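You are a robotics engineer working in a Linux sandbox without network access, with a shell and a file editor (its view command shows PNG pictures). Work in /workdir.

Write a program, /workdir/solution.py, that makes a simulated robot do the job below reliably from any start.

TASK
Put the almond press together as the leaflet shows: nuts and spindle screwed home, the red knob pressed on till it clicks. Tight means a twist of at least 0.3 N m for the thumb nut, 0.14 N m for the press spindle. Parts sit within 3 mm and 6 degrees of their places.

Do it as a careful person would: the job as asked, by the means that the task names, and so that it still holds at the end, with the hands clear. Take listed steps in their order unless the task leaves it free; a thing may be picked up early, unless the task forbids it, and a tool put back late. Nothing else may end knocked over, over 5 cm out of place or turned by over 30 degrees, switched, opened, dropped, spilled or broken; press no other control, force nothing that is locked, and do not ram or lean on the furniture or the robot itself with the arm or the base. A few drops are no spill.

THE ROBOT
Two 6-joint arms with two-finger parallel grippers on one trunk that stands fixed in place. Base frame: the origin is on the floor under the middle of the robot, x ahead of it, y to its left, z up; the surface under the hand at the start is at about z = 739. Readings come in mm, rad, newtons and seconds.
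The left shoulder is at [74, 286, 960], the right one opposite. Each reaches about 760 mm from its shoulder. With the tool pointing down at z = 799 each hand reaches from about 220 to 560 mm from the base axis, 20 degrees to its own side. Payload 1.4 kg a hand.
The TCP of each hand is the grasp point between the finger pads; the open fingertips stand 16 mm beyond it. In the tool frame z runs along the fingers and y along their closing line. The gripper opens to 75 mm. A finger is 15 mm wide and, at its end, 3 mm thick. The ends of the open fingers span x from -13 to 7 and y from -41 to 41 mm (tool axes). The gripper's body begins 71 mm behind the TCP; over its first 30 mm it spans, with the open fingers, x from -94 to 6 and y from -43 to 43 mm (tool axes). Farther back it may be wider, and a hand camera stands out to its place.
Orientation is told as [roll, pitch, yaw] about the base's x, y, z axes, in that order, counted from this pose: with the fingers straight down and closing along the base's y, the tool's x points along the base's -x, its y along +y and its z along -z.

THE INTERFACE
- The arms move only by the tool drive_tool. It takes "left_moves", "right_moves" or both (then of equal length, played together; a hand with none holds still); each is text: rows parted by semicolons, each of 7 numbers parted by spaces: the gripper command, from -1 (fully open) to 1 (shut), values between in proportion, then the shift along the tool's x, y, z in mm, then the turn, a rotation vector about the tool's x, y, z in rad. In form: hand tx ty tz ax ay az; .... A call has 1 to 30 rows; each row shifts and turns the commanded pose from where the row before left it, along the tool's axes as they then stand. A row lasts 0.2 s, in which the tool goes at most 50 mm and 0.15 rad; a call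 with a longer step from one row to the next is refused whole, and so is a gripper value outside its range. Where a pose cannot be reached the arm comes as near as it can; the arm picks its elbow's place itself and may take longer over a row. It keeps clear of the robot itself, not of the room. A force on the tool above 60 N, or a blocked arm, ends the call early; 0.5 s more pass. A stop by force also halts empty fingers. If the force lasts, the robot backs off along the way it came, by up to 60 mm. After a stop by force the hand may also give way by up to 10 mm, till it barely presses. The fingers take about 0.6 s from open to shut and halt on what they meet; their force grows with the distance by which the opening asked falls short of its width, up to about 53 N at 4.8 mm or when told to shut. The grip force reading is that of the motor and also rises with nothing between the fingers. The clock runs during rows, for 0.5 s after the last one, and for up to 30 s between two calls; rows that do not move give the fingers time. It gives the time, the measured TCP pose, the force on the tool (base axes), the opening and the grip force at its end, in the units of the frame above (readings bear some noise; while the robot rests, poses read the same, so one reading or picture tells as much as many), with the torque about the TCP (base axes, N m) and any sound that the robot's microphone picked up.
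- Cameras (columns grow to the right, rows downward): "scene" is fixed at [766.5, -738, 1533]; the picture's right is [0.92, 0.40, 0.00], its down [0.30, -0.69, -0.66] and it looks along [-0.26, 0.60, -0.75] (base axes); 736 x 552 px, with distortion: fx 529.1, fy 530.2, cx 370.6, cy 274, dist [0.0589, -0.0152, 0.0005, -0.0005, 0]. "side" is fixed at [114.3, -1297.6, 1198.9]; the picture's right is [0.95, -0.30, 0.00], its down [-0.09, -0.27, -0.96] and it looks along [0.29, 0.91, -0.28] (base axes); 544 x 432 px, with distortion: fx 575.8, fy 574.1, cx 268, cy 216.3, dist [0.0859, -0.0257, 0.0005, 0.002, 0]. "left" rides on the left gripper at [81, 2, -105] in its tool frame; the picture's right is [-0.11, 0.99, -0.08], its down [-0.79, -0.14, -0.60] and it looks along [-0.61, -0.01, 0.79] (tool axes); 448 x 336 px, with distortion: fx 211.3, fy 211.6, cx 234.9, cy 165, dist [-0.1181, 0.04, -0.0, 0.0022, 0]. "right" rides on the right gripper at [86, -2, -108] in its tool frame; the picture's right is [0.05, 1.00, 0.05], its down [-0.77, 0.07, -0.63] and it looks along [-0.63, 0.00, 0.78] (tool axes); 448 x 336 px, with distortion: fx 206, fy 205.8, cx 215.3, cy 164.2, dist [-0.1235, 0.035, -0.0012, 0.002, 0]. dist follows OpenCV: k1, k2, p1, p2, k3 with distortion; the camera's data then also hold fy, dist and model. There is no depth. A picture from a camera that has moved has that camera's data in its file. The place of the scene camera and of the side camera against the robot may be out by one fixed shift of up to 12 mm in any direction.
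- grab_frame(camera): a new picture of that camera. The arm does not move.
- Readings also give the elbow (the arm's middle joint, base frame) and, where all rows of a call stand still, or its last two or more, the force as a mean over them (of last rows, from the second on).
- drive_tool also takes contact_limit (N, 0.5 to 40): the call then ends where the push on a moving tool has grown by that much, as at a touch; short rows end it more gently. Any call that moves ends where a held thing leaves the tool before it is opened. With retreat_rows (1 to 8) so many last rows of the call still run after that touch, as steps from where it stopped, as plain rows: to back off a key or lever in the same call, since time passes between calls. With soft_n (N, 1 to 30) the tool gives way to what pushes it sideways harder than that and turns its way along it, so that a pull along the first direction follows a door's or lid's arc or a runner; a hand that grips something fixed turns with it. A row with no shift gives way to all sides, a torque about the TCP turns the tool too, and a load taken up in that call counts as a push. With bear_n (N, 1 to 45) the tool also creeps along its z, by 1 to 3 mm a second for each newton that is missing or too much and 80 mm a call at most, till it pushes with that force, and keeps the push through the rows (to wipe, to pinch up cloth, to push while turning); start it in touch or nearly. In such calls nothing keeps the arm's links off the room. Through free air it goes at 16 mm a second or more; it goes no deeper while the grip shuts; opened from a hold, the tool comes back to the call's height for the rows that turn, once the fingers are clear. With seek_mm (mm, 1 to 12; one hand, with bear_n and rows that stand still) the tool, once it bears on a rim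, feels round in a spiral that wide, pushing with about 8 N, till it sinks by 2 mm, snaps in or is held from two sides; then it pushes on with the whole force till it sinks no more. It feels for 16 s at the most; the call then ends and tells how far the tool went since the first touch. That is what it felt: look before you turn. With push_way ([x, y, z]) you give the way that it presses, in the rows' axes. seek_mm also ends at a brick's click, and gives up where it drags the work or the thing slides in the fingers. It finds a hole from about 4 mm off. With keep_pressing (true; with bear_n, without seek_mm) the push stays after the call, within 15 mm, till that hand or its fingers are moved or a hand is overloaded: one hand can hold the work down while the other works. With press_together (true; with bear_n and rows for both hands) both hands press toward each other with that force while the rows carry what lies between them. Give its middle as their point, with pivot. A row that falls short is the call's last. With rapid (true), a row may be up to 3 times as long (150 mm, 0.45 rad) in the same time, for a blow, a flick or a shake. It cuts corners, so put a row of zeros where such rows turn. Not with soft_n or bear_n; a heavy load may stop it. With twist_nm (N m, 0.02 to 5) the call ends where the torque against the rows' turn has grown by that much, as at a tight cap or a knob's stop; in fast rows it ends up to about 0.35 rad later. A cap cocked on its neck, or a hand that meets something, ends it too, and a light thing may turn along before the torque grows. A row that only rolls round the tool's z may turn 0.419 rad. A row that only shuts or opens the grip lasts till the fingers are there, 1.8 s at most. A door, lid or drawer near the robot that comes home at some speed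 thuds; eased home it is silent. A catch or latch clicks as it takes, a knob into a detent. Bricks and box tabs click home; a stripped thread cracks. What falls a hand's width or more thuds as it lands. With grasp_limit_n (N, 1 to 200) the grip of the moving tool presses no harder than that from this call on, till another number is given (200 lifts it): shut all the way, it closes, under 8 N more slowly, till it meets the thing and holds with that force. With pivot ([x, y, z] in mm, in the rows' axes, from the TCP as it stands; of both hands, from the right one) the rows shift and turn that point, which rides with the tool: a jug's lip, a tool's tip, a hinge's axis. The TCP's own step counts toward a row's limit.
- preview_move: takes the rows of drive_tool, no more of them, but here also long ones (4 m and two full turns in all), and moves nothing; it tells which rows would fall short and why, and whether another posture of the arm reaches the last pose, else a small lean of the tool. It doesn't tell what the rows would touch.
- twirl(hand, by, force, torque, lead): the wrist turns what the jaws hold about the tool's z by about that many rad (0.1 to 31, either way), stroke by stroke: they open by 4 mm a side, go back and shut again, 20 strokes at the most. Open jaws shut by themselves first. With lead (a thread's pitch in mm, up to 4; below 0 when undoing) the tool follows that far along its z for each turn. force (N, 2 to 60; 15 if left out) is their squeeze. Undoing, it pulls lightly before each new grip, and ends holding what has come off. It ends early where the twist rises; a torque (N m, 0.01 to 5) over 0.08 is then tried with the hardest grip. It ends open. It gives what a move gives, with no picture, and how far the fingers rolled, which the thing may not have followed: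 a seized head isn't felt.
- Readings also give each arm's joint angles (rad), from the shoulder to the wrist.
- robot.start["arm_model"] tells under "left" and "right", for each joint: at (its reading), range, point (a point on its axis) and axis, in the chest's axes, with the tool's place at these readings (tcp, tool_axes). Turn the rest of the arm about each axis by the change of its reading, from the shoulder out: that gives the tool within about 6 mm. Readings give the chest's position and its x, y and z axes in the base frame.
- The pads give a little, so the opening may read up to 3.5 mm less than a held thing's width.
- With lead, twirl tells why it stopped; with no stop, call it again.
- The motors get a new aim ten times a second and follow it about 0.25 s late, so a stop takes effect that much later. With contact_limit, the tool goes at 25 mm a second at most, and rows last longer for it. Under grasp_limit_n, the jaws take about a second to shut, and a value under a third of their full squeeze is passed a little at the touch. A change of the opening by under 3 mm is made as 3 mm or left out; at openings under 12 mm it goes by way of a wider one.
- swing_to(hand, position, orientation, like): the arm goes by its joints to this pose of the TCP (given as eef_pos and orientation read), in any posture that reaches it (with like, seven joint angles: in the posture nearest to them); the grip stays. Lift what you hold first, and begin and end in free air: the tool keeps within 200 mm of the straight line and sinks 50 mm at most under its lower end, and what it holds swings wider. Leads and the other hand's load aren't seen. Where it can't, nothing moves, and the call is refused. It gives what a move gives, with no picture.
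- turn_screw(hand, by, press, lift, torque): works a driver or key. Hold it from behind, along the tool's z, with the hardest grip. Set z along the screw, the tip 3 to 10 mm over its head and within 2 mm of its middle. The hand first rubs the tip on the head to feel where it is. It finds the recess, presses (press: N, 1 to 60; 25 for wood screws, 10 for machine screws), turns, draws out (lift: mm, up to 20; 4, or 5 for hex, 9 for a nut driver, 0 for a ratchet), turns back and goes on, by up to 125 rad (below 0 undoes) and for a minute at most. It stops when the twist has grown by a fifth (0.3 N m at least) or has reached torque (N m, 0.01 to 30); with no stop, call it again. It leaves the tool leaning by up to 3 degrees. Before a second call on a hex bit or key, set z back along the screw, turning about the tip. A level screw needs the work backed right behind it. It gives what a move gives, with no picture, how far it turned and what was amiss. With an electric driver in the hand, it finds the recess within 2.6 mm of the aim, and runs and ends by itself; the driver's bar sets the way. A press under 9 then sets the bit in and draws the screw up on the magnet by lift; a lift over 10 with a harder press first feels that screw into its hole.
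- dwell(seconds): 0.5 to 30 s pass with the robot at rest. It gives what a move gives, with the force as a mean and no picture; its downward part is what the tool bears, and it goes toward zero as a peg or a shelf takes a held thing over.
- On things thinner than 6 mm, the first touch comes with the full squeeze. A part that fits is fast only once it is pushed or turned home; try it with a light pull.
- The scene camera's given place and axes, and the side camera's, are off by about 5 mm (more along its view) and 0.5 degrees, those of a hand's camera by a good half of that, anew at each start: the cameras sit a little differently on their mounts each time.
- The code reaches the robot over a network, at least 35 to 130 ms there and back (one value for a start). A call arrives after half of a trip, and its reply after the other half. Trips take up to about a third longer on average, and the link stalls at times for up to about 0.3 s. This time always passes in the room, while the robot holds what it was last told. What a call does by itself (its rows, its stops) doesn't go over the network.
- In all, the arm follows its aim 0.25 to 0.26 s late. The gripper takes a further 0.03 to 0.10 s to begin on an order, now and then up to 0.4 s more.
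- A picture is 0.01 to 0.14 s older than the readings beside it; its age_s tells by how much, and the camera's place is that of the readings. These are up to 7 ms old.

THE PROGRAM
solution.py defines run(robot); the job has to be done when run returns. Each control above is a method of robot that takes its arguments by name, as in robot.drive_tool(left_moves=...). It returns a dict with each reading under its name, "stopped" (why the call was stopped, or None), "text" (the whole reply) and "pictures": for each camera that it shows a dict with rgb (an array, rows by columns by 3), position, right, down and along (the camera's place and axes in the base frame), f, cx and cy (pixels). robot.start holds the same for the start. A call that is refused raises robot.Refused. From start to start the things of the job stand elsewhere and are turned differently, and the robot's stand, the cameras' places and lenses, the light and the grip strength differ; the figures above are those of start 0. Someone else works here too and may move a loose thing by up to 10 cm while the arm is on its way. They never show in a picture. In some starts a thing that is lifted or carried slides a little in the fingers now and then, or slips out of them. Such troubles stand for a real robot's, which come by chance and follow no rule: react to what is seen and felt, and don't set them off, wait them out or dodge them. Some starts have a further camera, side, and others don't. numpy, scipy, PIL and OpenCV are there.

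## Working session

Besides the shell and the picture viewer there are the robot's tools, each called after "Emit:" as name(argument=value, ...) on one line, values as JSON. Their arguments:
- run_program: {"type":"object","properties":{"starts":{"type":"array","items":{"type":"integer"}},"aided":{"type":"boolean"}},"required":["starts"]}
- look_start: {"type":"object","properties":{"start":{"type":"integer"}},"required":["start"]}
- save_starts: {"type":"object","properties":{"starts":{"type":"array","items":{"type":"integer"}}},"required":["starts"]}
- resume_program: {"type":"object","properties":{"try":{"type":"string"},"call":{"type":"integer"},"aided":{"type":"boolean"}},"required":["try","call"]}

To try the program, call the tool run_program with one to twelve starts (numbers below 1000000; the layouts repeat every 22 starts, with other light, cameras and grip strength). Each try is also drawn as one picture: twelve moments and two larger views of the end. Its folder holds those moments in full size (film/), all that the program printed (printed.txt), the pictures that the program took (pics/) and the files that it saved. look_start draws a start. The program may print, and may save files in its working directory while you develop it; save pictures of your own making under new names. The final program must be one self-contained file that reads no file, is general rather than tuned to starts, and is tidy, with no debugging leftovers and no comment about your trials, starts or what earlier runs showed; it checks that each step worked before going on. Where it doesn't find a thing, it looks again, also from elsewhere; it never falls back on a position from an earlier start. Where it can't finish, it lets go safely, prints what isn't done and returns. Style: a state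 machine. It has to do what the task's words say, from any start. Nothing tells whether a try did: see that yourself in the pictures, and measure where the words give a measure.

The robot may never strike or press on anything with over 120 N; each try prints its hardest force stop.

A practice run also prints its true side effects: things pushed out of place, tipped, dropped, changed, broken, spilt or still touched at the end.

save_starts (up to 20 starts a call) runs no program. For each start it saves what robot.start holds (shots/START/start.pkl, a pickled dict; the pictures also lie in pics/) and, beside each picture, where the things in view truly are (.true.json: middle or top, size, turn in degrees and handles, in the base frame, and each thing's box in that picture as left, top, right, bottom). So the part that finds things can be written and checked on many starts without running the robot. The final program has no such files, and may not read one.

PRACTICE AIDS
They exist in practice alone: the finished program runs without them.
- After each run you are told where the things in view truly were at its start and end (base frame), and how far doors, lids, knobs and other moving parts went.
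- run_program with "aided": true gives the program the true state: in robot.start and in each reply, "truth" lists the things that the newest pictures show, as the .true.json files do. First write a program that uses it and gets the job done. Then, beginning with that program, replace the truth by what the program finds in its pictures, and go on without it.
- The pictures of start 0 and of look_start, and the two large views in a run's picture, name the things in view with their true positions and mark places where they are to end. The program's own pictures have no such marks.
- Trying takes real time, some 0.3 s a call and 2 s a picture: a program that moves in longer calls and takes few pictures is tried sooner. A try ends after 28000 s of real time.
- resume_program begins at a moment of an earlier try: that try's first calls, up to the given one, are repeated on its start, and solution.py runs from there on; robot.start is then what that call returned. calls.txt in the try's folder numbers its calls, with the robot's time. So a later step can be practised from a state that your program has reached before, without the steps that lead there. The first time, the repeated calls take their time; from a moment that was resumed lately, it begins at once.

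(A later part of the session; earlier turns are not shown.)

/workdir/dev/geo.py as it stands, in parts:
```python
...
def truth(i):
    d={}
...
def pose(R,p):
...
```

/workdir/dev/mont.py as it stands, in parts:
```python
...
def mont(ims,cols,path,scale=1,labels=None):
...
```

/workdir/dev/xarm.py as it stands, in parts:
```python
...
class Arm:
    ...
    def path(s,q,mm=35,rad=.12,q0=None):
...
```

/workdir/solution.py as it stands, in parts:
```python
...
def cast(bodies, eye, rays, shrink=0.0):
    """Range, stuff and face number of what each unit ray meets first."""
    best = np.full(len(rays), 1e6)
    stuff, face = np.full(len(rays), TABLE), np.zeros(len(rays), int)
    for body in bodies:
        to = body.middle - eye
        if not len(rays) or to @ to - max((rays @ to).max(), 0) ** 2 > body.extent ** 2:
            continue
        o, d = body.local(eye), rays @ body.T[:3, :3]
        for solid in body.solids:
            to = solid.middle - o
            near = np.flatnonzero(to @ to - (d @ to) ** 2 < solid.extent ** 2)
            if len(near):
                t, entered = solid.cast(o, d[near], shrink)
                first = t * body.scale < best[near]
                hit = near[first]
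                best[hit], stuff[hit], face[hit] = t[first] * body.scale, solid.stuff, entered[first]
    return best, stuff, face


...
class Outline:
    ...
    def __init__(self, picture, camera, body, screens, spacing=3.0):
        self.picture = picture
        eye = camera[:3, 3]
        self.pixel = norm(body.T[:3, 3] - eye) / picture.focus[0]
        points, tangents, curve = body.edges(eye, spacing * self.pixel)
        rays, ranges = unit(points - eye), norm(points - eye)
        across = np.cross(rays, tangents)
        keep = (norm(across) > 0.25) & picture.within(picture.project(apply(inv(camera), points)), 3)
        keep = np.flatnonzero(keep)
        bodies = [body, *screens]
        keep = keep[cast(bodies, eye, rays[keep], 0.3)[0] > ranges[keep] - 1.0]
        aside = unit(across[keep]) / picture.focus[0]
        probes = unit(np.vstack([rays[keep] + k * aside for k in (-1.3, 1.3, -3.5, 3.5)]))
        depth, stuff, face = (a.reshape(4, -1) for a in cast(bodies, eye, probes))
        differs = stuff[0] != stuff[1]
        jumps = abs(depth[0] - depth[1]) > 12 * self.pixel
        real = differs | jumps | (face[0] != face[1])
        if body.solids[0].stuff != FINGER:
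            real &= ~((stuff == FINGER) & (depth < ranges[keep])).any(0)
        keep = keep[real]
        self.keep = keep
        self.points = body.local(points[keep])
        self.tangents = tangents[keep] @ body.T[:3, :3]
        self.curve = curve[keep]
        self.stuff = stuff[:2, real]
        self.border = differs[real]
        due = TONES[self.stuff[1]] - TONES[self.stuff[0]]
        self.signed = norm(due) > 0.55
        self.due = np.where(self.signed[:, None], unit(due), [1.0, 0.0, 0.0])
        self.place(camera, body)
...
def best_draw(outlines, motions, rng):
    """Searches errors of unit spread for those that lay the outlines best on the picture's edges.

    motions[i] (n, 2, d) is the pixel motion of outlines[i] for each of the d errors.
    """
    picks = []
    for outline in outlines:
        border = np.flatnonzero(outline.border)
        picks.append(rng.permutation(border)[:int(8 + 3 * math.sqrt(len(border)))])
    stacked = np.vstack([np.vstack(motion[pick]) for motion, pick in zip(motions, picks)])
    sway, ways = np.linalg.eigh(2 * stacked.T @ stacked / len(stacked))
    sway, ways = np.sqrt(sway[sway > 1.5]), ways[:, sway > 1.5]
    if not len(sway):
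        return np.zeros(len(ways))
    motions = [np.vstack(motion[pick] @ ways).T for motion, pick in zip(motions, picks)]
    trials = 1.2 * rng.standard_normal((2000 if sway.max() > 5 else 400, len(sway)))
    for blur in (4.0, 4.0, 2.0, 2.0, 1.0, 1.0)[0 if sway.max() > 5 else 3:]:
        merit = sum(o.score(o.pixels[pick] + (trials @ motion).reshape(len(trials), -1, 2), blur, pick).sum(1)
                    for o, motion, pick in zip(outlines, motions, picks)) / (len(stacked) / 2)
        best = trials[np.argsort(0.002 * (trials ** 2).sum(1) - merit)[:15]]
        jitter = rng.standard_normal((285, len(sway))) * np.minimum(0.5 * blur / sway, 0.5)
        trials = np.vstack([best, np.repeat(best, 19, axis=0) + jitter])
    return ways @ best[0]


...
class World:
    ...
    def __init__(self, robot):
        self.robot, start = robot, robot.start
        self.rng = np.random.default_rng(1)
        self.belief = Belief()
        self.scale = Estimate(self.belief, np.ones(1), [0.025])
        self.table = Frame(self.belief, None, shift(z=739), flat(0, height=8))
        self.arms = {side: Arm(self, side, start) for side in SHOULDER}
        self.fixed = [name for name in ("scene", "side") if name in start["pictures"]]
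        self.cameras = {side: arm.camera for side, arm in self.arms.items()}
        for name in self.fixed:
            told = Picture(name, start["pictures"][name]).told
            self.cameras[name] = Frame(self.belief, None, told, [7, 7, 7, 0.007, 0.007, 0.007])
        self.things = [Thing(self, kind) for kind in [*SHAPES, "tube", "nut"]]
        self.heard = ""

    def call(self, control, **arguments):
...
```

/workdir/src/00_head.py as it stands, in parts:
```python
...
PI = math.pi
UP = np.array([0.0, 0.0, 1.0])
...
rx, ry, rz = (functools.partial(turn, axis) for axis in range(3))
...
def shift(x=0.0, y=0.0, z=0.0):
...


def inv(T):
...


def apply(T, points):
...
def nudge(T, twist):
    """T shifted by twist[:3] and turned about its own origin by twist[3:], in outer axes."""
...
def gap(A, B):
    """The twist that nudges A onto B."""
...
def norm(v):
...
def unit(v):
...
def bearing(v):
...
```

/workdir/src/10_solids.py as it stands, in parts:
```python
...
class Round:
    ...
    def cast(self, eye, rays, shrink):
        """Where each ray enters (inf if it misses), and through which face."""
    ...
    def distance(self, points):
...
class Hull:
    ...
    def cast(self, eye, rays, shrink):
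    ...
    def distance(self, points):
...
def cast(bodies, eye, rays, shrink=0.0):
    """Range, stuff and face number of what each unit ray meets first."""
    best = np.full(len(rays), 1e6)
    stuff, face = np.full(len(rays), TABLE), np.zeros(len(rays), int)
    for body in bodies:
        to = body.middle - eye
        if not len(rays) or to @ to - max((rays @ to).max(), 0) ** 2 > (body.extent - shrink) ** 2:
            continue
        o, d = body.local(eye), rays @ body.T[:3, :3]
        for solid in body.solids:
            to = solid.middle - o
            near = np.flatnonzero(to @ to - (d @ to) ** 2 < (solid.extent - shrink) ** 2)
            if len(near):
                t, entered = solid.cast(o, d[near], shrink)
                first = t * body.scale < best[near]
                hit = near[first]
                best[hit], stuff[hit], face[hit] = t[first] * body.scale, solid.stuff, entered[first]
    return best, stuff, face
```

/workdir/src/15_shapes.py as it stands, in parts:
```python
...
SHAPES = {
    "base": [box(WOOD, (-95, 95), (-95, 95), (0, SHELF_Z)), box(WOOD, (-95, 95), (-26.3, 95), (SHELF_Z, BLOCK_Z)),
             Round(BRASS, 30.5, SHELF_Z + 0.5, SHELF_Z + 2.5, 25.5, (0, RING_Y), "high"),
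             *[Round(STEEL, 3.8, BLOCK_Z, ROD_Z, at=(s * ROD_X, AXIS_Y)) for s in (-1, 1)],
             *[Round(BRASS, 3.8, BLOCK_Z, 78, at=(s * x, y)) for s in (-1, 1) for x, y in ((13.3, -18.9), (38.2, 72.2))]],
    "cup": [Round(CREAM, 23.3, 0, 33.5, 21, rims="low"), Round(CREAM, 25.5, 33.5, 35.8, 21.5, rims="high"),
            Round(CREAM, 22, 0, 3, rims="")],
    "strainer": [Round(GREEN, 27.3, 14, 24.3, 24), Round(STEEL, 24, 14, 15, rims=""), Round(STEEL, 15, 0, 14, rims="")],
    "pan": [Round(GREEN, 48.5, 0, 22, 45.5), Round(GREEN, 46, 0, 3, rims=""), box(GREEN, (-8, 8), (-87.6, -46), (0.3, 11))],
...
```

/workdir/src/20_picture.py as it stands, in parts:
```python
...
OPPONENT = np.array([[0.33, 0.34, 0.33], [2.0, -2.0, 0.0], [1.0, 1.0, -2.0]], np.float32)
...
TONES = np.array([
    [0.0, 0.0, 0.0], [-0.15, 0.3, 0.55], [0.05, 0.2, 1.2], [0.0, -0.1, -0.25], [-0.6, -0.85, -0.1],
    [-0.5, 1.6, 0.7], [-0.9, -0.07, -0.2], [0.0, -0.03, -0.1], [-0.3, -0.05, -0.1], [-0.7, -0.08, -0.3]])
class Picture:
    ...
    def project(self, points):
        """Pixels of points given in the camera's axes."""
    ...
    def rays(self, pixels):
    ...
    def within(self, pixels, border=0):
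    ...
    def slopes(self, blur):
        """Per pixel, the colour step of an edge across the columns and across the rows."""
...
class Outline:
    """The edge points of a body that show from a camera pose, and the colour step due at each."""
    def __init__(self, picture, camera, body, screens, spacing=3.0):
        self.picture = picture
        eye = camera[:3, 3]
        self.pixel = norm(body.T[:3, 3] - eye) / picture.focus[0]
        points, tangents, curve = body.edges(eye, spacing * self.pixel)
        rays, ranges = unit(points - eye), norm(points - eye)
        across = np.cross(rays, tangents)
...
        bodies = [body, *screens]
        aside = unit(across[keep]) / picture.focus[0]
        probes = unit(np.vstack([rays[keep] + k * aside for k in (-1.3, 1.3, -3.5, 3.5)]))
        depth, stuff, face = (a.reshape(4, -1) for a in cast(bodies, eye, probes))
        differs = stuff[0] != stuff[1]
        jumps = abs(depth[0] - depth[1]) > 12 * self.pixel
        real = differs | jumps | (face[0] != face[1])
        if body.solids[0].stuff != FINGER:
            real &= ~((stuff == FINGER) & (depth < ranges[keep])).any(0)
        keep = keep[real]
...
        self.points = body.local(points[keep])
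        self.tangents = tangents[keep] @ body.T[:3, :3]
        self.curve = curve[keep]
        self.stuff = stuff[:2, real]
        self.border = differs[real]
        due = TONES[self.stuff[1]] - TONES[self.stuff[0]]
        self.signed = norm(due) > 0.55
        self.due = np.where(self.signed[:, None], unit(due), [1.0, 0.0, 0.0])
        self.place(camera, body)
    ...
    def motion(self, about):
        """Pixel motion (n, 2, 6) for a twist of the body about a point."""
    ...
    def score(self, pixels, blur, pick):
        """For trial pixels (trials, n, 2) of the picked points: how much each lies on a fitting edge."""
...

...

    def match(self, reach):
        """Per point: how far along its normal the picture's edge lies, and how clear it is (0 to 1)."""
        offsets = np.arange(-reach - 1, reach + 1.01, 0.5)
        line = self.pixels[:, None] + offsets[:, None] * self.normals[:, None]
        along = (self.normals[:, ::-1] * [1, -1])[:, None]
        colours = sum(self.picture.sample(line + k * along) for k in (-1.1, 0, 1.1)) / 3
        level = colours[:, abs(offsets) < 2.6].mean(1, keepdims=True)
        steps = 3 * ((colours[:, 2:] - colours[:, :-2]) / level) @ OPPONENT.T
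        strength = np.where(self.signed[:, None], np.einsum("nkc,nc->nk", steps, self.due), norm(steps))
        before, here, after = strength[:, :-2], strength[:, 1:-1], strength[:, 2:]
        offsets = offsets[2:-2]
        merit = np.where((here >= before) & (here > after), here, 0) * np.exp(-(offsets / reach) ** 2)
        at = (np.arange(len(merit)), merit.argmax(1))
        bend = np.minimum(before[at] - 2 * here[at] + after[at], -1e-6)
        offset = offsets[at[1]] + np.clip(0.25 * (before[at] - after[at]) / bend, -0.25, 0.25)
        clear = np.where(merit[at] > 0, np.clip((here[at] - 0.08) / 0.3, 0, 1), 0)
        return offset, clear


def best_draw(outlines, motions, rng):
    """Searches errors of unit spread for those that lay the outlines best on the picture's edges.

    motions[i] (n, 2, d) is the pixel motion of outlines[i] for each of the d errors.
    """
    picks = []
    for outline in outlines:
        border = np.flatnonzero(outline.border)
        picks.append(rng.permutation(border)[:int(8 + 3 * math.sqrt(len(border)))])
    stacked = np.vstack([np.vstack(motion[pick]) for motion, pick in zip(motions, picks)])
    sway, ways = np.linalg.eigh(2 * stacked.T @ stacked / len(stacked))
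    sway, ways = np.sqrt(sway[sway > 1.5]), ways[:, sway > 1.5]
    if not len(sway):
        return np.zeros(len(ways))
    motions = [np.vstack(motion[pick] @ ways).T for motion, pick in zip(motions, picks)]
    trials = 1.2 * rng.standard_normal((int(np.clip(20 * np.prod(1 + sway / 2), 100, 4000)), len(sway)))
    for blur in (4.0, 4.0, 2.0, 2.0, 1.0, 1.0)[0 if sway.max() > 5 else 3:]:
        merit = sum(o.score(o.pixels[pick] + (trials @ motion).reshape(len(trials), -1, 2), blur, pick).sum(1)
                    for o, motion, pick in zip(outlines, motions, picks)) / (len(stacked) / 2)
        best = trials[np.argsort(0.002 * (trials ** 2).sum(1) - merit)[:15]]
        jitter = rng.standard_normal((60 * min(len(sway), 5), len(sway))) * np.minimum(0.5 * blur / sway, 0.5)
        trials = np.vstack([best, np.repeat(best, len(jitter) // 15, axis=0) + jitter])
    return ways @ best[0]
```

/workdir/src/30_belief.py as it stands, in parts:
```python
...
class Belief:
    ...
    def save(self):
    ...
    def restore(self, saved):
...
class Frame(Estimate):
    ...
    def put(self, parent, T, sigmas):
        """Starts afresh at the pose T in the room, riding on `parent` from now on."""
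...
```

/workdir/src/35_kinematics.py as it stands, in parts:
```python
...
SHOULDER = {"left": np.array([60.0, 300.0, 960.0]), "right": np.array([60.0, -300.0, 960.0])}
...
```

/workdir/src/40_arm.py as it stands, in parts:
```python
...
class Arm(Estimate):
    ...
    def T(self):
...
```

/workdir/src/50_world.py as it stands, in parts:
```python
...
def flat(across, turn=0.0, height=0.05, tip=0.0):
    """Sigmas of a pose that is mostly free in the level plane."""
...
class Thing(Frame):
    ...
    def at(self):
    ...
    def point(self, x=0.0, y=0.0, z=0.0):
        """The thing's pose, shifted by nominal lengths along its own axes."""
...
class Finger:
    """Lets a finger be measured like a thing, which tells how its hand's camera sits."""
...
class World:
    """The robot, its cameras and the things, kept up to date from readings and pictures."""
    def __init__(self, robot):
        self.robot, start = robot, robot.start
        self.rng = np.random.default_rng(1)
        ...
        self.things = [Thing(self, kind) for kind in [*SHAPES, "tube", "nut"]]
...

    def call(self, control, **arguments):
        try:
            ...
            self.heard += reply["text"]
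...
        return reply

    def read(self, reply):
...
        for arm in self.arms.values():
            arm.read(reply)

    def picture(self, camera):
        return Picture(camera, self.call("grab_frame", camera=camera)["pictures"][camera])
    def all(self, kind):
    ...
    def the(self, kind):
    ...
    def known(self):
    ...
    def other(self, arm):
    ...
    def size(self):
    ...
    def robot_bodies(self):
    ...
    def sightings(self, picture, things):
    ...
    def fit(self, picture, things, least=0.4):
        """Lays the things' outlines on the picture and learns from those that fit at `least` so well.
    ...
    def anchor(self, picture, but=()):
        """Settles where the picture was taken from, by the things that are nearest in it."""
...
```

View /workdir/v/a.png

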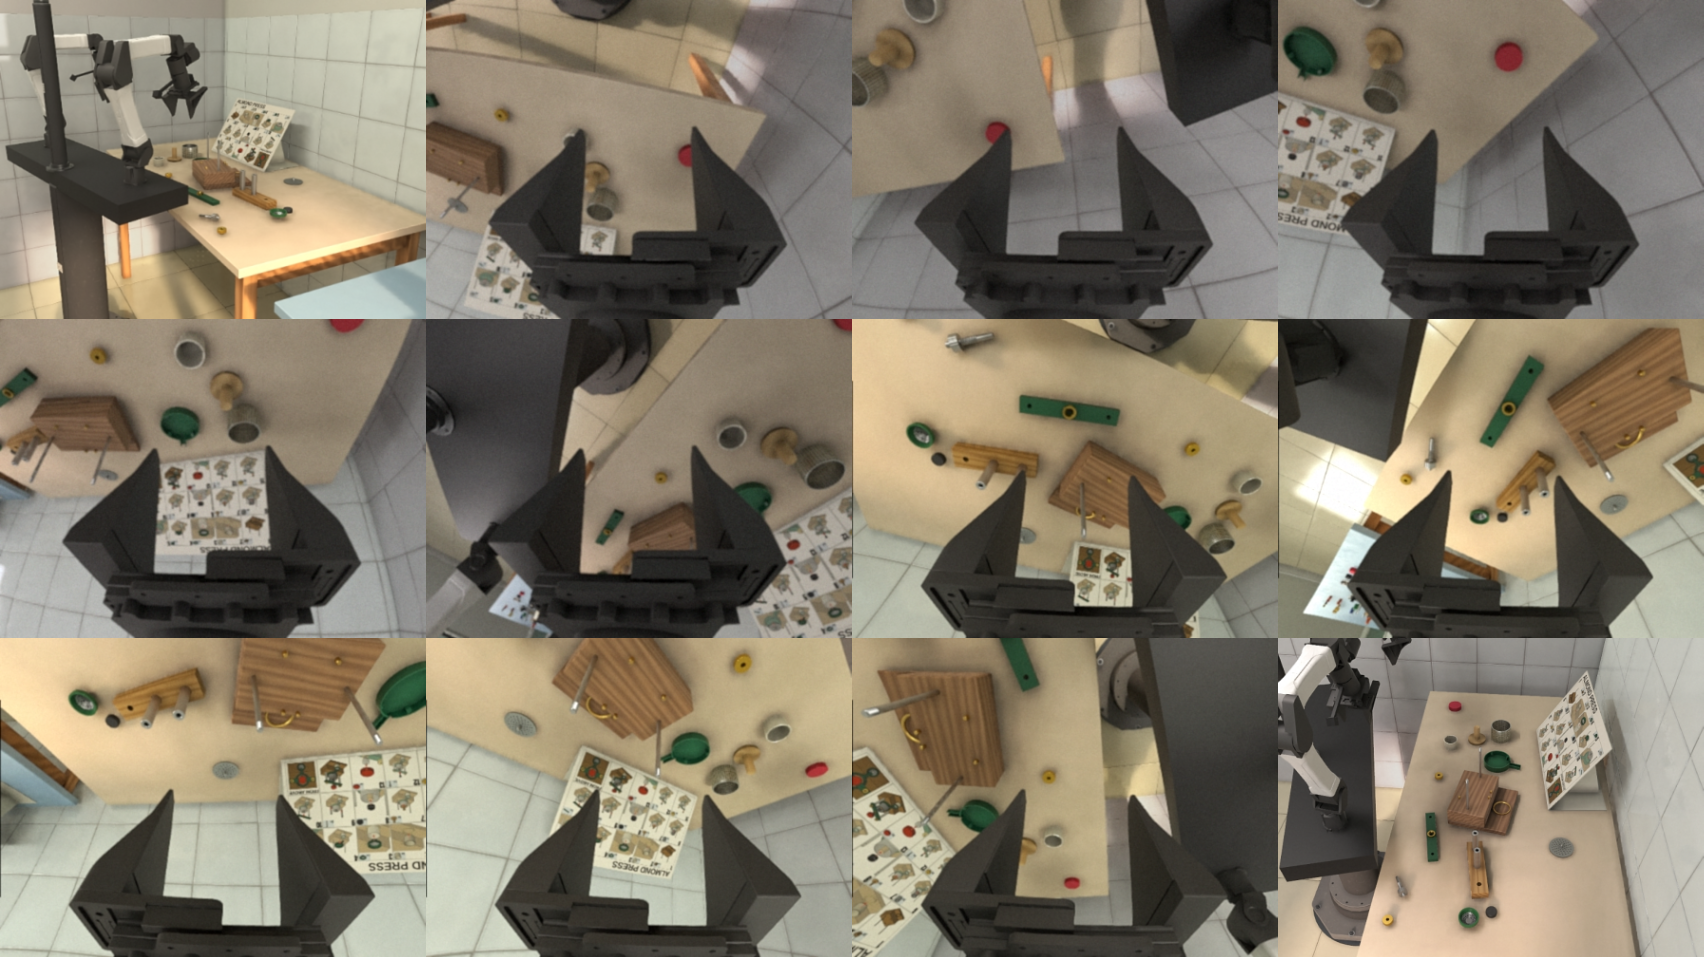

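```bash
cd /workdir && cat > src/60_finding.py <<'E'
# ---------------------------------------------------------------- finding things

CELL = 5.0
CELLS = np.stack(np.meshgrid(np.arange(80, 950, CELL), np.arange(-950, 850, CELL), indexing="ij"), -1)

# For each kind, the boldest and largest first: the height and the radius of the patch that it makes in a
# picture, and the bearings to try it at.
ALL_ROUND = np.arange(24) * PI / 12
PATCHES = {
    "knob": (10, 27, [0]), "pan": (12, 46, ALL_ROUND), "yoke": (10, 15, ALL_ROUND[:12]), "base": (45, 100, ALL_ROUND),
    "leaflet": (135, 140, ALL_ROUND[15:22]), "strainer": (18, 27, [0]), "holder": (20, 30, ALL_ROUND[:12]),
    "tube": (50, 14, [0]), "basket": (30, 42, [0]), "ram": (15, 33, [0]), "nut": (10, 14, [0]), "cap": (8, 16, [0]),
    "sieve": (3, 38, [0]), "cup": (20, 28, [0]), "spindle": (10, 20, ALL_ROUND)}
SPINDLE_LYING = shift(z=10.7) @ pose(ry(math.radians(81.7))) @ shift(z=-40)
HOLDER_SEATS = [(x, 0, 4.8) for x in (-62.7, 0, 62.7)]


def disc(radius):
    return np.float32(norm(np.stack(np.mgrid[-radius:radius + 1, -radius:radius + 1], -1)) <= radius + 0.3)


class View:
    """A picture with the readings that belong to it, for searching the table."""

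    def __init__(self, world, camera):
        self.world, self.reply, self.picture = world, world.reply, world.picture(camera)
        self.fix()

    def fix(self):
        """Takes the camera's pose as now believed, and tells the picture's tones from the table's."""
        self.camera, self.robot = self.world.cameras[self.picture.camera].T, self.world.robot_bodies()
        tones = np.log(self.picture.rgb) @ OPPONENT.T
        self.busy = cv2.GaussianBlur(norm(self.picture.slopes(1.0)[..., ::3]), (0, 0), 1.5)
        pixels, shows = self.cells(0)
        core = shows & (abs(CELLS - [480, -50]) < [200, 480]).all(-1)
        u, v = (pixels[core] if core.sum() > 100 else pixels[shows]).astype(int).T
        plain = self.busy[v, u] <= np.median(self.busy[v, u])
        self.tones = tones - np.median(tones[v[plain], u[plain]], axis=0)

    def screens(self):
        return self.robot + [thing.body() for thing in self.world.known()]

    def cells(self, height):
        """Where the cells of a level plane show in the picture, and which do so apart from all that is known."""
        picture = self.picture
        points = np.dstack([CELLS, np.full(CELLS.shape[:2], self.world.level + height)])
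        pixels = np.ascontiguousarray(picture.project(apply(inv(self.camera), points)), np.float32)
        grid = np.stack(np.meshgrid(*(np.arange(2, n + 3, 5) for n in picture.size)), -1)
        ranges = cast(self.screens(), self.camera[:3, 3], picture.rays(grid) @ self.camera[:3, :3].T, -5.0)[0]
        u, v = (np.clip(pixels, 0, picture.size - 1) // 5).astype(int).transpose(2, 0, 1)
        return pixels, picture.within(pixels, 2) & (ranges > 1e5).reshape(grid.shape[:2])[v, u]

    def likeness(self, stuff):
        """For each pixel, how much it looks like some stuff (0 to 1)."""
        tone, busy = np.float32(TONES[stuff]), np.minimum(self.busy / 0.25, 1)
        if norm(tone) < 0.55:
            return busy
        share = self.tones @ tone / (tone @ tone)
        astray = norm(self.tones - share[..., None] * tone) / (0.25 + 0.5 * norm(self.tones))
        return np.clip(1.3 * share, 0, 1) * np.exp(-astray ** 2)


def overhead(views, height, measure):
    """A measure of the views' pixels, as a mean over the cells of a level plane, and which cells were seen."""
    total, count = np.zeros((2, *CELLS.shape[:2]), np.float32)
    for view in views:
        pixels, shows = view.cells(height)
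        total += shows * cv2.remap(measure(view), pixels, None, cv2.INTER_LINEAR)
        count += shows
    return total / np.maximum(count, 1), count > 0


def likely_spots(views, kind, count):
    """The places that stand out most as a patch of this kind's colour and size."""
    height, radius, _ = PATCHES[kind]
    like, seen = overhead(views, height, lambda view: view.likeness(SHAPES[kind][0].stuff))
    inner, outer = disc(round(radius / CELL)), disc(round(radius / CELL) + 5)
    (like_in, like_all), (seen_in, seen_all) = ([cv2.filter2D(np.float32(a), -1, k) for k in (inner, outer)]
                                                for a in (like, seen))
    merit = like_in / (seen_in + 0.3 * inner.sum()) - 0.7 * (like_all - like_in + 1) / (seen_all - seen_in + 1)
    if kind == "yoke":
        merit += 2 * cv2.filter2D(like, -1, disc(18)) / disc(18).sum()
    if kind != "leaflet":
        merit[np.min([norm(CELLS - at[:2]) for at in SHOULDER.values()], axis=0) > 810] = -1
    for _ in range(count):
        spot = CELLS[np.unravel_index(merit.argmax(), merit.shape)]
        if merit.max() > 0.08:
            yield spot
        merit[norm(CELLS - spot) < max(radius, 30)] = -1


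class Guess:
    """A pose at which a thing might be, and how well the views bear it out."""

    def __init__(self, thing, T, views):
        self.thing, self.T, self.views, self.merit = thing, T, views, 0.0

    def outlines(self):
        body = self.thing.body(self.T)
        near = [view for view in self.views if view.picture.within(
            view.picture.project(apply(inv(view.camera), body.middle)), -0.5 * body.extent)]
        outlines = {view: Outline(view.picture, view.camera, body, view.known) for view in near}
        return {view: outline for view, outline in outlines.items() if outline.border.sum() >= 6}

    def best_views(self, count):
        outlines = self.outlines()
        return sorted(outlines, key=lambda view: -outlines[view].border.sum() * outlines[view].shown ** 2)[:count]

    def improve(self, sigmas, rng):
        outlines = list(self.outlines().values())
        self.merit = 0.0
        if outlines:
            modes = np.diag(sigmas)[:, sigmas > 0.051]
            motions = [outline.motion(self.T[:3, 3]) @ modes for outline in outlines]
            drawn = best_draw(outlines, motions, rng)
            self.T = nudge(self.T, modes @ drawn)
            weights = np.array([outline.shown ** 2 for outline in outlines])
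            merits = [outline.merit(motion @ drawn) for outline, motion in zip(outlines, motions)]
            self.merit = weights @ merits / (weights.sum() + 0.1)
        return self


def resting_poses(world, kind, spot):
    lying = SPINDLE_LYING if kind == "spindle" else shift(y=-92) if kind == "leaflet" else np.eye(4)
    return [pose(rz(yaw), [*spot, world.level]) @ lying for yaw in PATCHES[kind][2]]


def find(world, thing, views, least):
    """Looks for a thing all over the table, and notes where it is if a guess has at `least` this merit."""
    for view in views:
        view.known = view.screens()
    guesses, holder = [], world.the("holder")
    if thing.kind == "tube":
        seats = [holder.point(*seat) for seat in HOLDER_SEATS if holder.found]
        guesses = [Guess(thing, T, views) for T in seats]
    else:
        wide = thing.body().extent
        for spot in likely_spots(views, thing.kind, 3 if len(PATCHES[thing.kind][2]) > 1 else 7):
            poses = resting_poses(world, thing.kind, spot)
            best = Guess(thing, poses[0], views).best_views(2)
            sigmas = flat(5 + 0.12 * wide, 0.1 * (len(poses) > 1))
            guesses += [Guess(thing, T, best).improve(sigmas, world.rng) for T in poses]
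    guesses = [guess for guess in guesses if not overlaps(world, thing, guess.T)]
    guesses = sorted(guesses, key=lambda guess: -guess.merit)[:5]
    for guess in guesses:
        guess.views = Guess(thing, guess.T, views).best_views(6)
        guess.improve(flat(3, 0.06 * (len(PATCHES[thing.kind][2]) > 1)), world.rng)
    best = max(guesses, key=lambda guess: guess.merit, default=None)
    thing.guesses = guesses
    if best and best.merit >= least:
        thing.put(world.table, best.T, flat(8, 0.06 * (len(PATCHES[thing.kind][2]) > 1)))
        thing.found = True
    return thing.found


def overlaps(world, thing, T):
    core = apply(T, [solid.middle for solid in SHAPES[thing.kind][:2]])
    return any(other.body().distance(core).min() < 3 or norm(other.at - T[:3, 3]) < 25 for other in world.known())


def calibrate(world, views):
    """Fits the known things to the views, which tells how the cameras and the arms truly stand."""
    now = world.reply
    for view in views:
        world.read(view.reply)
        arm = world.arms.get(view.picture.camera)
        if arm:
            world.fit(view.picture, [Finger(arm, s) for s in (-1, 1)])
        before = world.belief.save()
        view.qualities = qualities = world.anchor(view.picture)
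        weights = [3 if thing.kind == "base" else 1 for thing in qualities]
        if np.dot(weights, [quality - 0.5 for quality in qualities.values()]) < 0.6:
            world.belief.restore(before)
    for view in views:
        world.read(view.reply)
        view.fix()
    world.read(now)


def make_out(world, views):
    fixed = [view for view in views if view.picture.camera == "scene"]
    for kind in list(PATCHES)[:6] + ["nut", "cap"]:
        for thing in world.all(kind):
            find(world, thing, fixed, 0.4)
    for least in (0.36, 0.22):
        calibrate(world, sorted(views, key=lambda view: -100 * (view in fixed) - sum(
            outline.shown for t in world.known() for outline in [Outline(view.picture, view.camera, t.body(), view.robot)])))
        for kind in PATCHES:
            for thing in world.all(kind):
                if not thing.found:
                    find(world, thing, [v for v in views if v.picture.camera != "side"], least)
    calibrate(world, views)
E
python3 - <<'E'
s=open('/workdir/src/20_picture.py').read()
s=s.replace('''        keep = (norm(across) > 0.25) & picture.within(picture.project(apply(inv(camera), points)), 3)
        keep = np.flatnonzero(keep)
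        bodies = [body, *screens]
        keep = keep[cast(bodies, eye, rays[keep], 0.3)[0] > ranges[keep] - 1.0]
''','''        facing = np.flatnonzero((norm(across) > 0.25) & (cast([body], eye, rays, 0.3)[0] > ranges - 1.0))
        keep = facing[picture.within(picture.project(apply(inv(camera), points[facing])), 3)]
        keep = keep[cast(screens, eye, rays[keep], 0.3)[0] > ranges[keep] - 1.0]
        self.shown = len(keep) / max(len(facing), 1)
        bodies = [body, *screens]
''').replace("        self.keep = keep\n","        self.keep, self.step = keep, spacing * self.pixel\n")
s=s.replace('''    def match(self, reach):''','''    def merit(self, moved):
        """How well the border lies on edges once its pixels are moved, give or take a pixel."""
        border = np.flatnonzero(self.border)
        jolts = np.array(list(itertools.product((-1, 0, 1), repeat=2)))[:, None]
        return self.score((self.pixels + moved)[border] + jolts, 1.0, border).mean(1).max()

    def match(self, reach):''')
s=s.replace("(2000 if sway.max() > 5 else 400, len(sway))","(int(np.clip(20 * np.prod(1 + sway / 2), 100, 4000)), len(sway))")
s=s.replace("(285, len(sway))","(60 * min(len(sway), 5), len(sway))").replace("np.repeat(best, 19, axis=0)","np.repeat(best, len(jitter) // 15, axis=0)")
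open('/workdir/src/20_picture.py','w').write(s)
s=open('/workdir/src/10_solids.py').read()
s=s.replace("> body.extent ** 2:","> (body.extent - shrink) ** 2:").replace("< solid.extent ** 2)","< (solid.extent - shrink) ** 2)")
open('/workdir/src/10_solids.py','w').write(s)
s=open('/workdir/src/50_world.py').read()
s=s.replace('''            for arm in self.arms.values():
                arm.read(reply)
        return reply
''','''            self.read(reply)
        return reply

    def read(self, reply):
        self.reply = reply
        for arm in self.arms.values():
            arm.read(reply)
''').replace('''        self.heard = ""
''','''        self.reply, self.heard = start, ""
''')
open('/workdir/src/50_world.py','w').write(s)
E
cat > dev/lib.py <<'E'
import os; os.environ['OPENBLAS_NUM_THREADS']='1'
import sys,time,pickle,glob; sys.path.insert(0,'/workdir/dev')
import geo; from mont import mont
for f in sorted(glob.glob('/workdir/src/*.py')): exec(compile(open(f).read(),f,'exec'))
exec(open('/workdir/dev/aids.py').read())
E
cat > dev/aids.py <<'E'
np.set_printoptions(precision=2,suppress=True,linewidth=200)
KIND={'press base':'base','catch cup':'cup','cup strainer':'strainer','drip pan':'pan','sieve plate':'sieve','pulp basket':'basket','press ram':'ram','thrust cap':'cap','press yoke':'yoke','spacer tube':'tube','press spindle':'spindle','press knob':'knob','thumb nut':'nut','spindle holder':'holder'}
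HEIGHT=dict(base=200,cup=36.7,strainer=24.9,pan=23,sieve=20.2,basket=57.6,ram=65.3,cap=13.4,yoke=20.2,tube=100.7,spindle=79.7,knob=15.3,nut=16.3,holder=28.8,leaflet=272)
def centre(t,T=None): return apply(t.T if T is None else T,t.scale.value*[0,-19.7 if t.kind=='pan' else 0,HEIGHT[t.kind]/2])
def terr(t,truth,T=None):
    c=[centre(t,T)-x['centre'] for x in truth if KIND.get(x['name'])==t.kind]
    return min(c,key=norm) if c else np.full(3,np.nan)
def overlay(w,pic,z=2,things=None):
    im=cv2.resize(np.clip(pic.rgb-12,0,255).astype('uint8'),None,fx=z,fy=z,interpolation=cv2.INTER_CUBIC)
    for s in w.sightings(pic,(things or w.known())+[Finger(a,s) for a in w.arms.values() for s in(-1,1)]):
        o=s.outline; off,cl=o.match(2)
        for u,f,c in zip(o.pixels,off,cl): cv2.circle(im,tuple(np.rint(((u+.5)*z-.5)*16).astype(int)),10,(0,255,255) if abs(f)<1.2 and c>.25 else (255,0,255),-1,cv2.LINE_AA,4)
    return im
E
cat > dev/t_find.py <<'E'
exec(open('/workdir/dev/lib.py').read())
class Fake:
    Refused=ValueError
    def grab_frame(s,camera): return s.next
def load(run):
    L=pickle.load(open(f'/workdir/runs/{run}/log.pkl','rb')); R=Fake(); R.start=L[0][2]; w=World(R); V=[]
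    for n,k,r in L[1:]:
        if n=='grab_frame':
            if 'pictures' not in r: break
            R.next=r; V.append(View(w,k['camera']))
        else: w.read(r)
    return w,V,geo.truth(int(run.split('start')[1])%22)
_find=find
def find(w,t,views,least):
    t0=time.time(); r=_find(w,t,views,least); G=sorted(t.guesses,key=lambda g:-g.merit)
    e=[norm(terr(t,TH,g.T)[:2]) for g in G]; rival=[g.merit for g in G[1:] if norm(gap(g.T,G[0].T)*[1,1,1,50,50,50])>20]
    print(f"{t.kind}{'' if r else '?'} {G[0].merit:.2f}/{max(rival+[0]):.2f}"+(f' WRONG{e[0]:.0f}' if e[0]>25 else '') if G else t.kind+' none',end='; '); return r
if __name__=='__main__':
  ims=[]
  for run in sys.argv[1:]:
    t0=time.time(); w,V,TH=load(run); print(run,end=' '); make_out(w,V)
    b=[t for t in TH if t['name']=='press base'][0]
    E=np.array([terr(t,TH) for t in w.known()]); 
    print(f'\n  {time.time()-t0:.0f}s scale {w.size:.3f} {sum(b["size"])/584:.3f} z {w.level-b["foot_top_z"][0]:.1f} err',np.nanmean(E,0),np.nanstd(E,0),'Q',np.array([np.mean(list(v.qualities.values()) or [0]) for v in V]),'missing',[t.kind for t in w.things if not t.found])
    for v in [V[0],V[-8],V[-4]]: w.read(v.reply); ims.append(cv2.resize(overlay(w,v.picture),(640,480),interpolation=cv2.INTER_AREA))
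  mont(ims,3,'/workdir/v/a.png')
E
python3 dev/t_find.py 007_start45 007_start49
```

```text
007_start45 knob 0.76/0.28; pan 0.59/0.00; yoke? 0.15/0.13 WRONG866; base? 0.38/0.00; leaflet 0.47/0.46; strainer 0.52/0.15; nut 0.53/0.52; nut 0.52/0.24; cap 0.59/0.43; yoke 0.41/0.41; base 0.40/0.13; holder 0.41/0.25; tube? 0.33/0.13; tube? 0.33/0.13; basket 0.41/0.26; ram 0.51/0.00; sieve? 0.25/0.17 WRONG1234; cup 0.39/0.24; spindle? 0.34/0.24 WRONG290; tube 0.36/0.12; tube? 0.12/0.00 WRONG55; sieve 0.30/0.17 WRONG1229; spindle 0.34/0.33 WRONG285; 
  30s scale 1.009 1.010 z -1.1 err [-18.19 -68.77  -1.27] [ 57.6  312.49   0.26] Q [0.85 0.83 0.81 0.8  0.74 0.82 0.85 0.93 0.81 0.81 0.85 0.86 0.84] missing ['tube']
007_start49 knob 0.74/0.32; pan 0.69/0.00; yoke 0.55/0.00; base? 0.34/0.00; leaflet? 0.31/0.30; strainer 0.47/0.25; nut 0.58/0.53; nut 0.54/0.25; cap 0.61/0.47; base 0.39/0.15; leaflet? 0.21/0.20; holder 0.51/0.34; tube 0.40/0.12; tube? 0.12/0.00 WRONG50; basket? 0.28/0.26 WRONG316; ram 0.48/0.37; sieve? 0.29/0.27 WRONG712; cup 0.46/0.33 WRONG948; spindle? 0.28/0.26; leaflet? 0.20/0.17; tube? 0.13/0.00 WRONG51; basket 0.29/0.28 WRONG373; sieve 0.41/0.33 WRONG631; spindle 0.42/0.41 WRONG308; 
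  28s scale 0.975 0.974 z 0.9 err [ -44.18 -136.89    0.77] [112.1  263.55   0.24] Q [0.88 0.69 1.   0.   1.   0.97 0.89 0.87 0.87 0.8  0.84 0.84 0.88] missing ['leaflet', 'tube']
```

View /workdir/v/a.png

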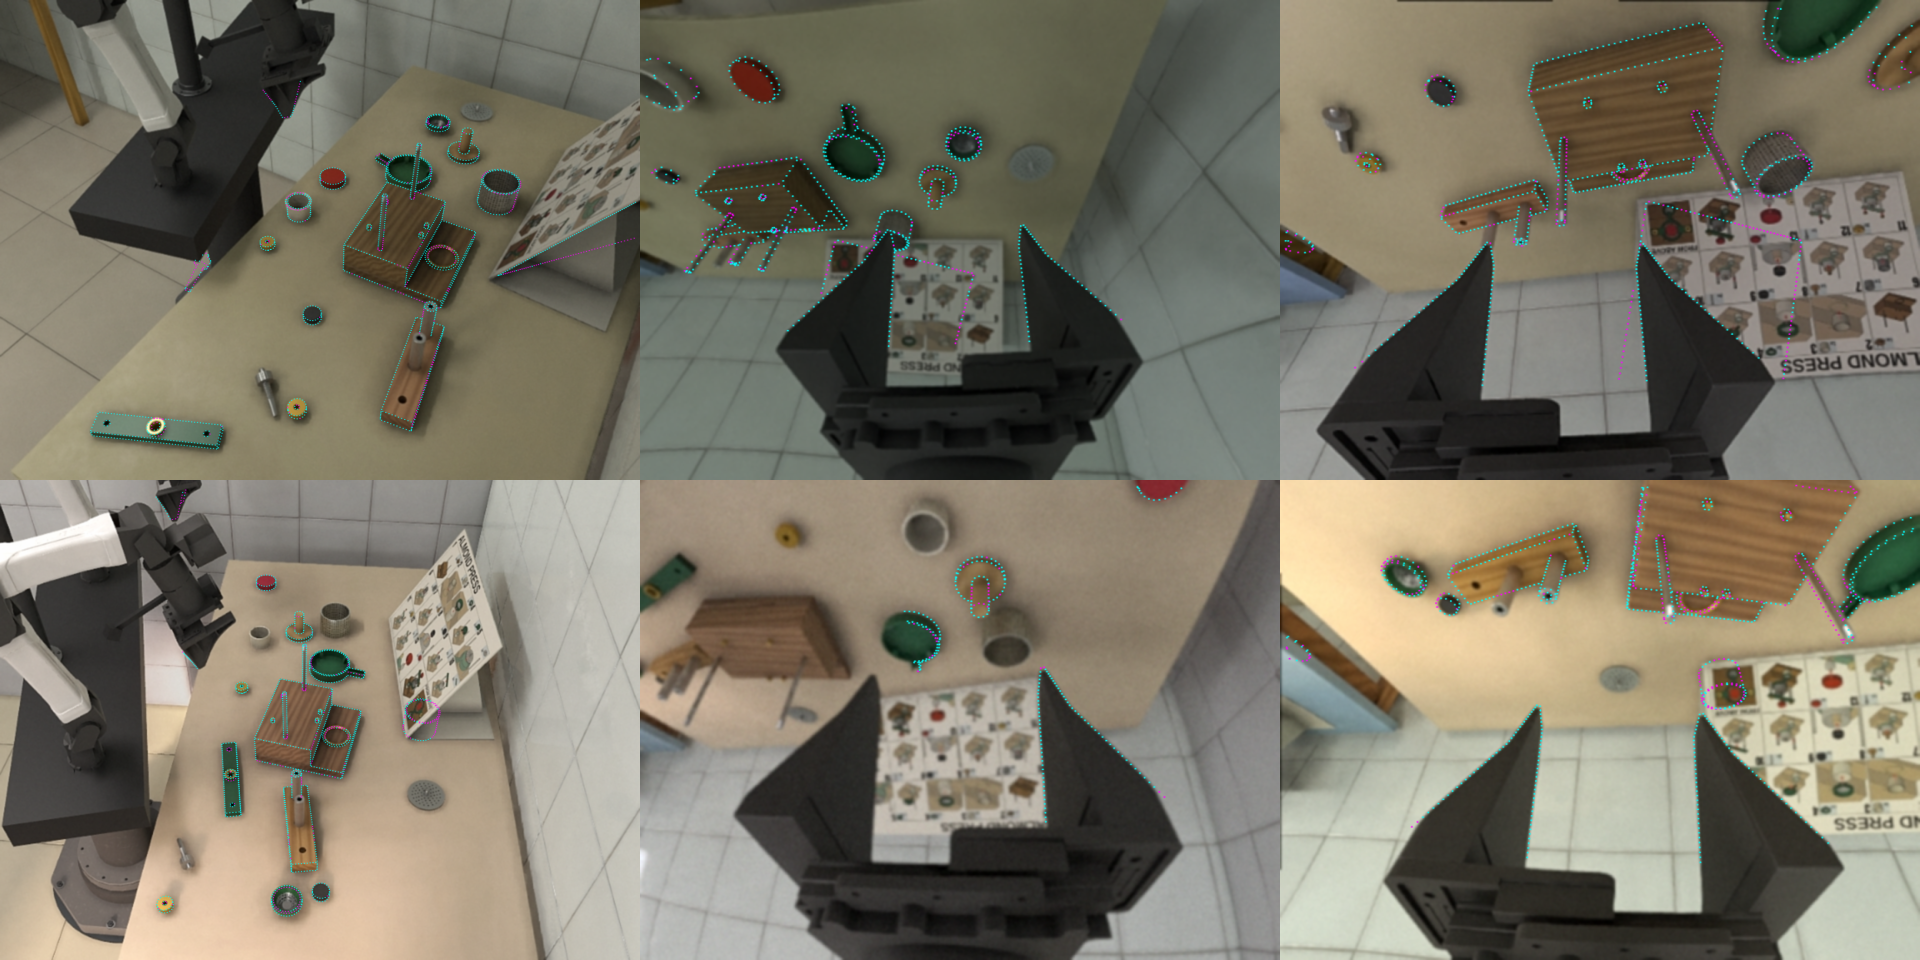

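```bash
cd /workdir && cat > dev/t_leaf.py <<'E'
__name__='x'; exec(open('/workdir/dev/t_find.py').read())
find=_find
for k in ('leaflet','sieve','cup','spindle','basket','tube'): PATCHES.pop(k)
ims=[];O=[]
for run in sys.argv[1:]:
    w,V,TH=load(run); make_out(w,V); V=[v for v in V if v.picture.camera!='side']
    O.append([(v.picture,v.camera,v.robot+[t.body() for t in w.known()],w.level) for v in V])
    a,seen=overhead(V,0,lambda v:np.minimum(v.busy/.25,1)); b,_=overhead(V,0,lambda v:np.minimum(norm(v.tones*np.float32([.5,1.5,1]))/.5,1))
    ims.append(np.uint8(255*np.dstack([a,b,~seen]))[::-1,::-1])
    if run=='007_start49':
        v=V[0]; d=v.picture.rays(np.array([(407,257),(388,160),(465,50),(503,172),(494,258)])*736/640)@v.camera[:3,:3].T; o=v.camera[:3,3]
        P=o+d*((w.level-o[2])/d[:,2:]); ex=unit(P[0]-P[1]); ey=np.cross(UP,ex); print(P,norm(P[0]-P[1]),np.degrees(bearing(ex)),(P[4]-P[0])@ey)
        for i,j in((2,1),(3,0)): Q=o+d[i]*((P[j]-o)@ex/(d[i]@ex))-P[j]; print(Q@ey,Q[2])
mont(ims,2,'/workdir/v/a.png',2)
for o in O:
    for x in o: x[0].slope_cache={}
E
python3 dev/t_leaf.py 007_start45 007_start49 007_start46 007_start48
```

```text
[[ 708.94 -246.46  735.49]
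 [ 754.71   80.78  735.49]
 [1123.    548.51  735.49]
 [1021.95  -12.89  735.49]
 [ 894.39 -281.92  735.49]] 330.4222810929532 -97.96179066356936 188.573677908851
139.12919640723993 304.90597228883826
157.51143579617445 237.0238047520188
```

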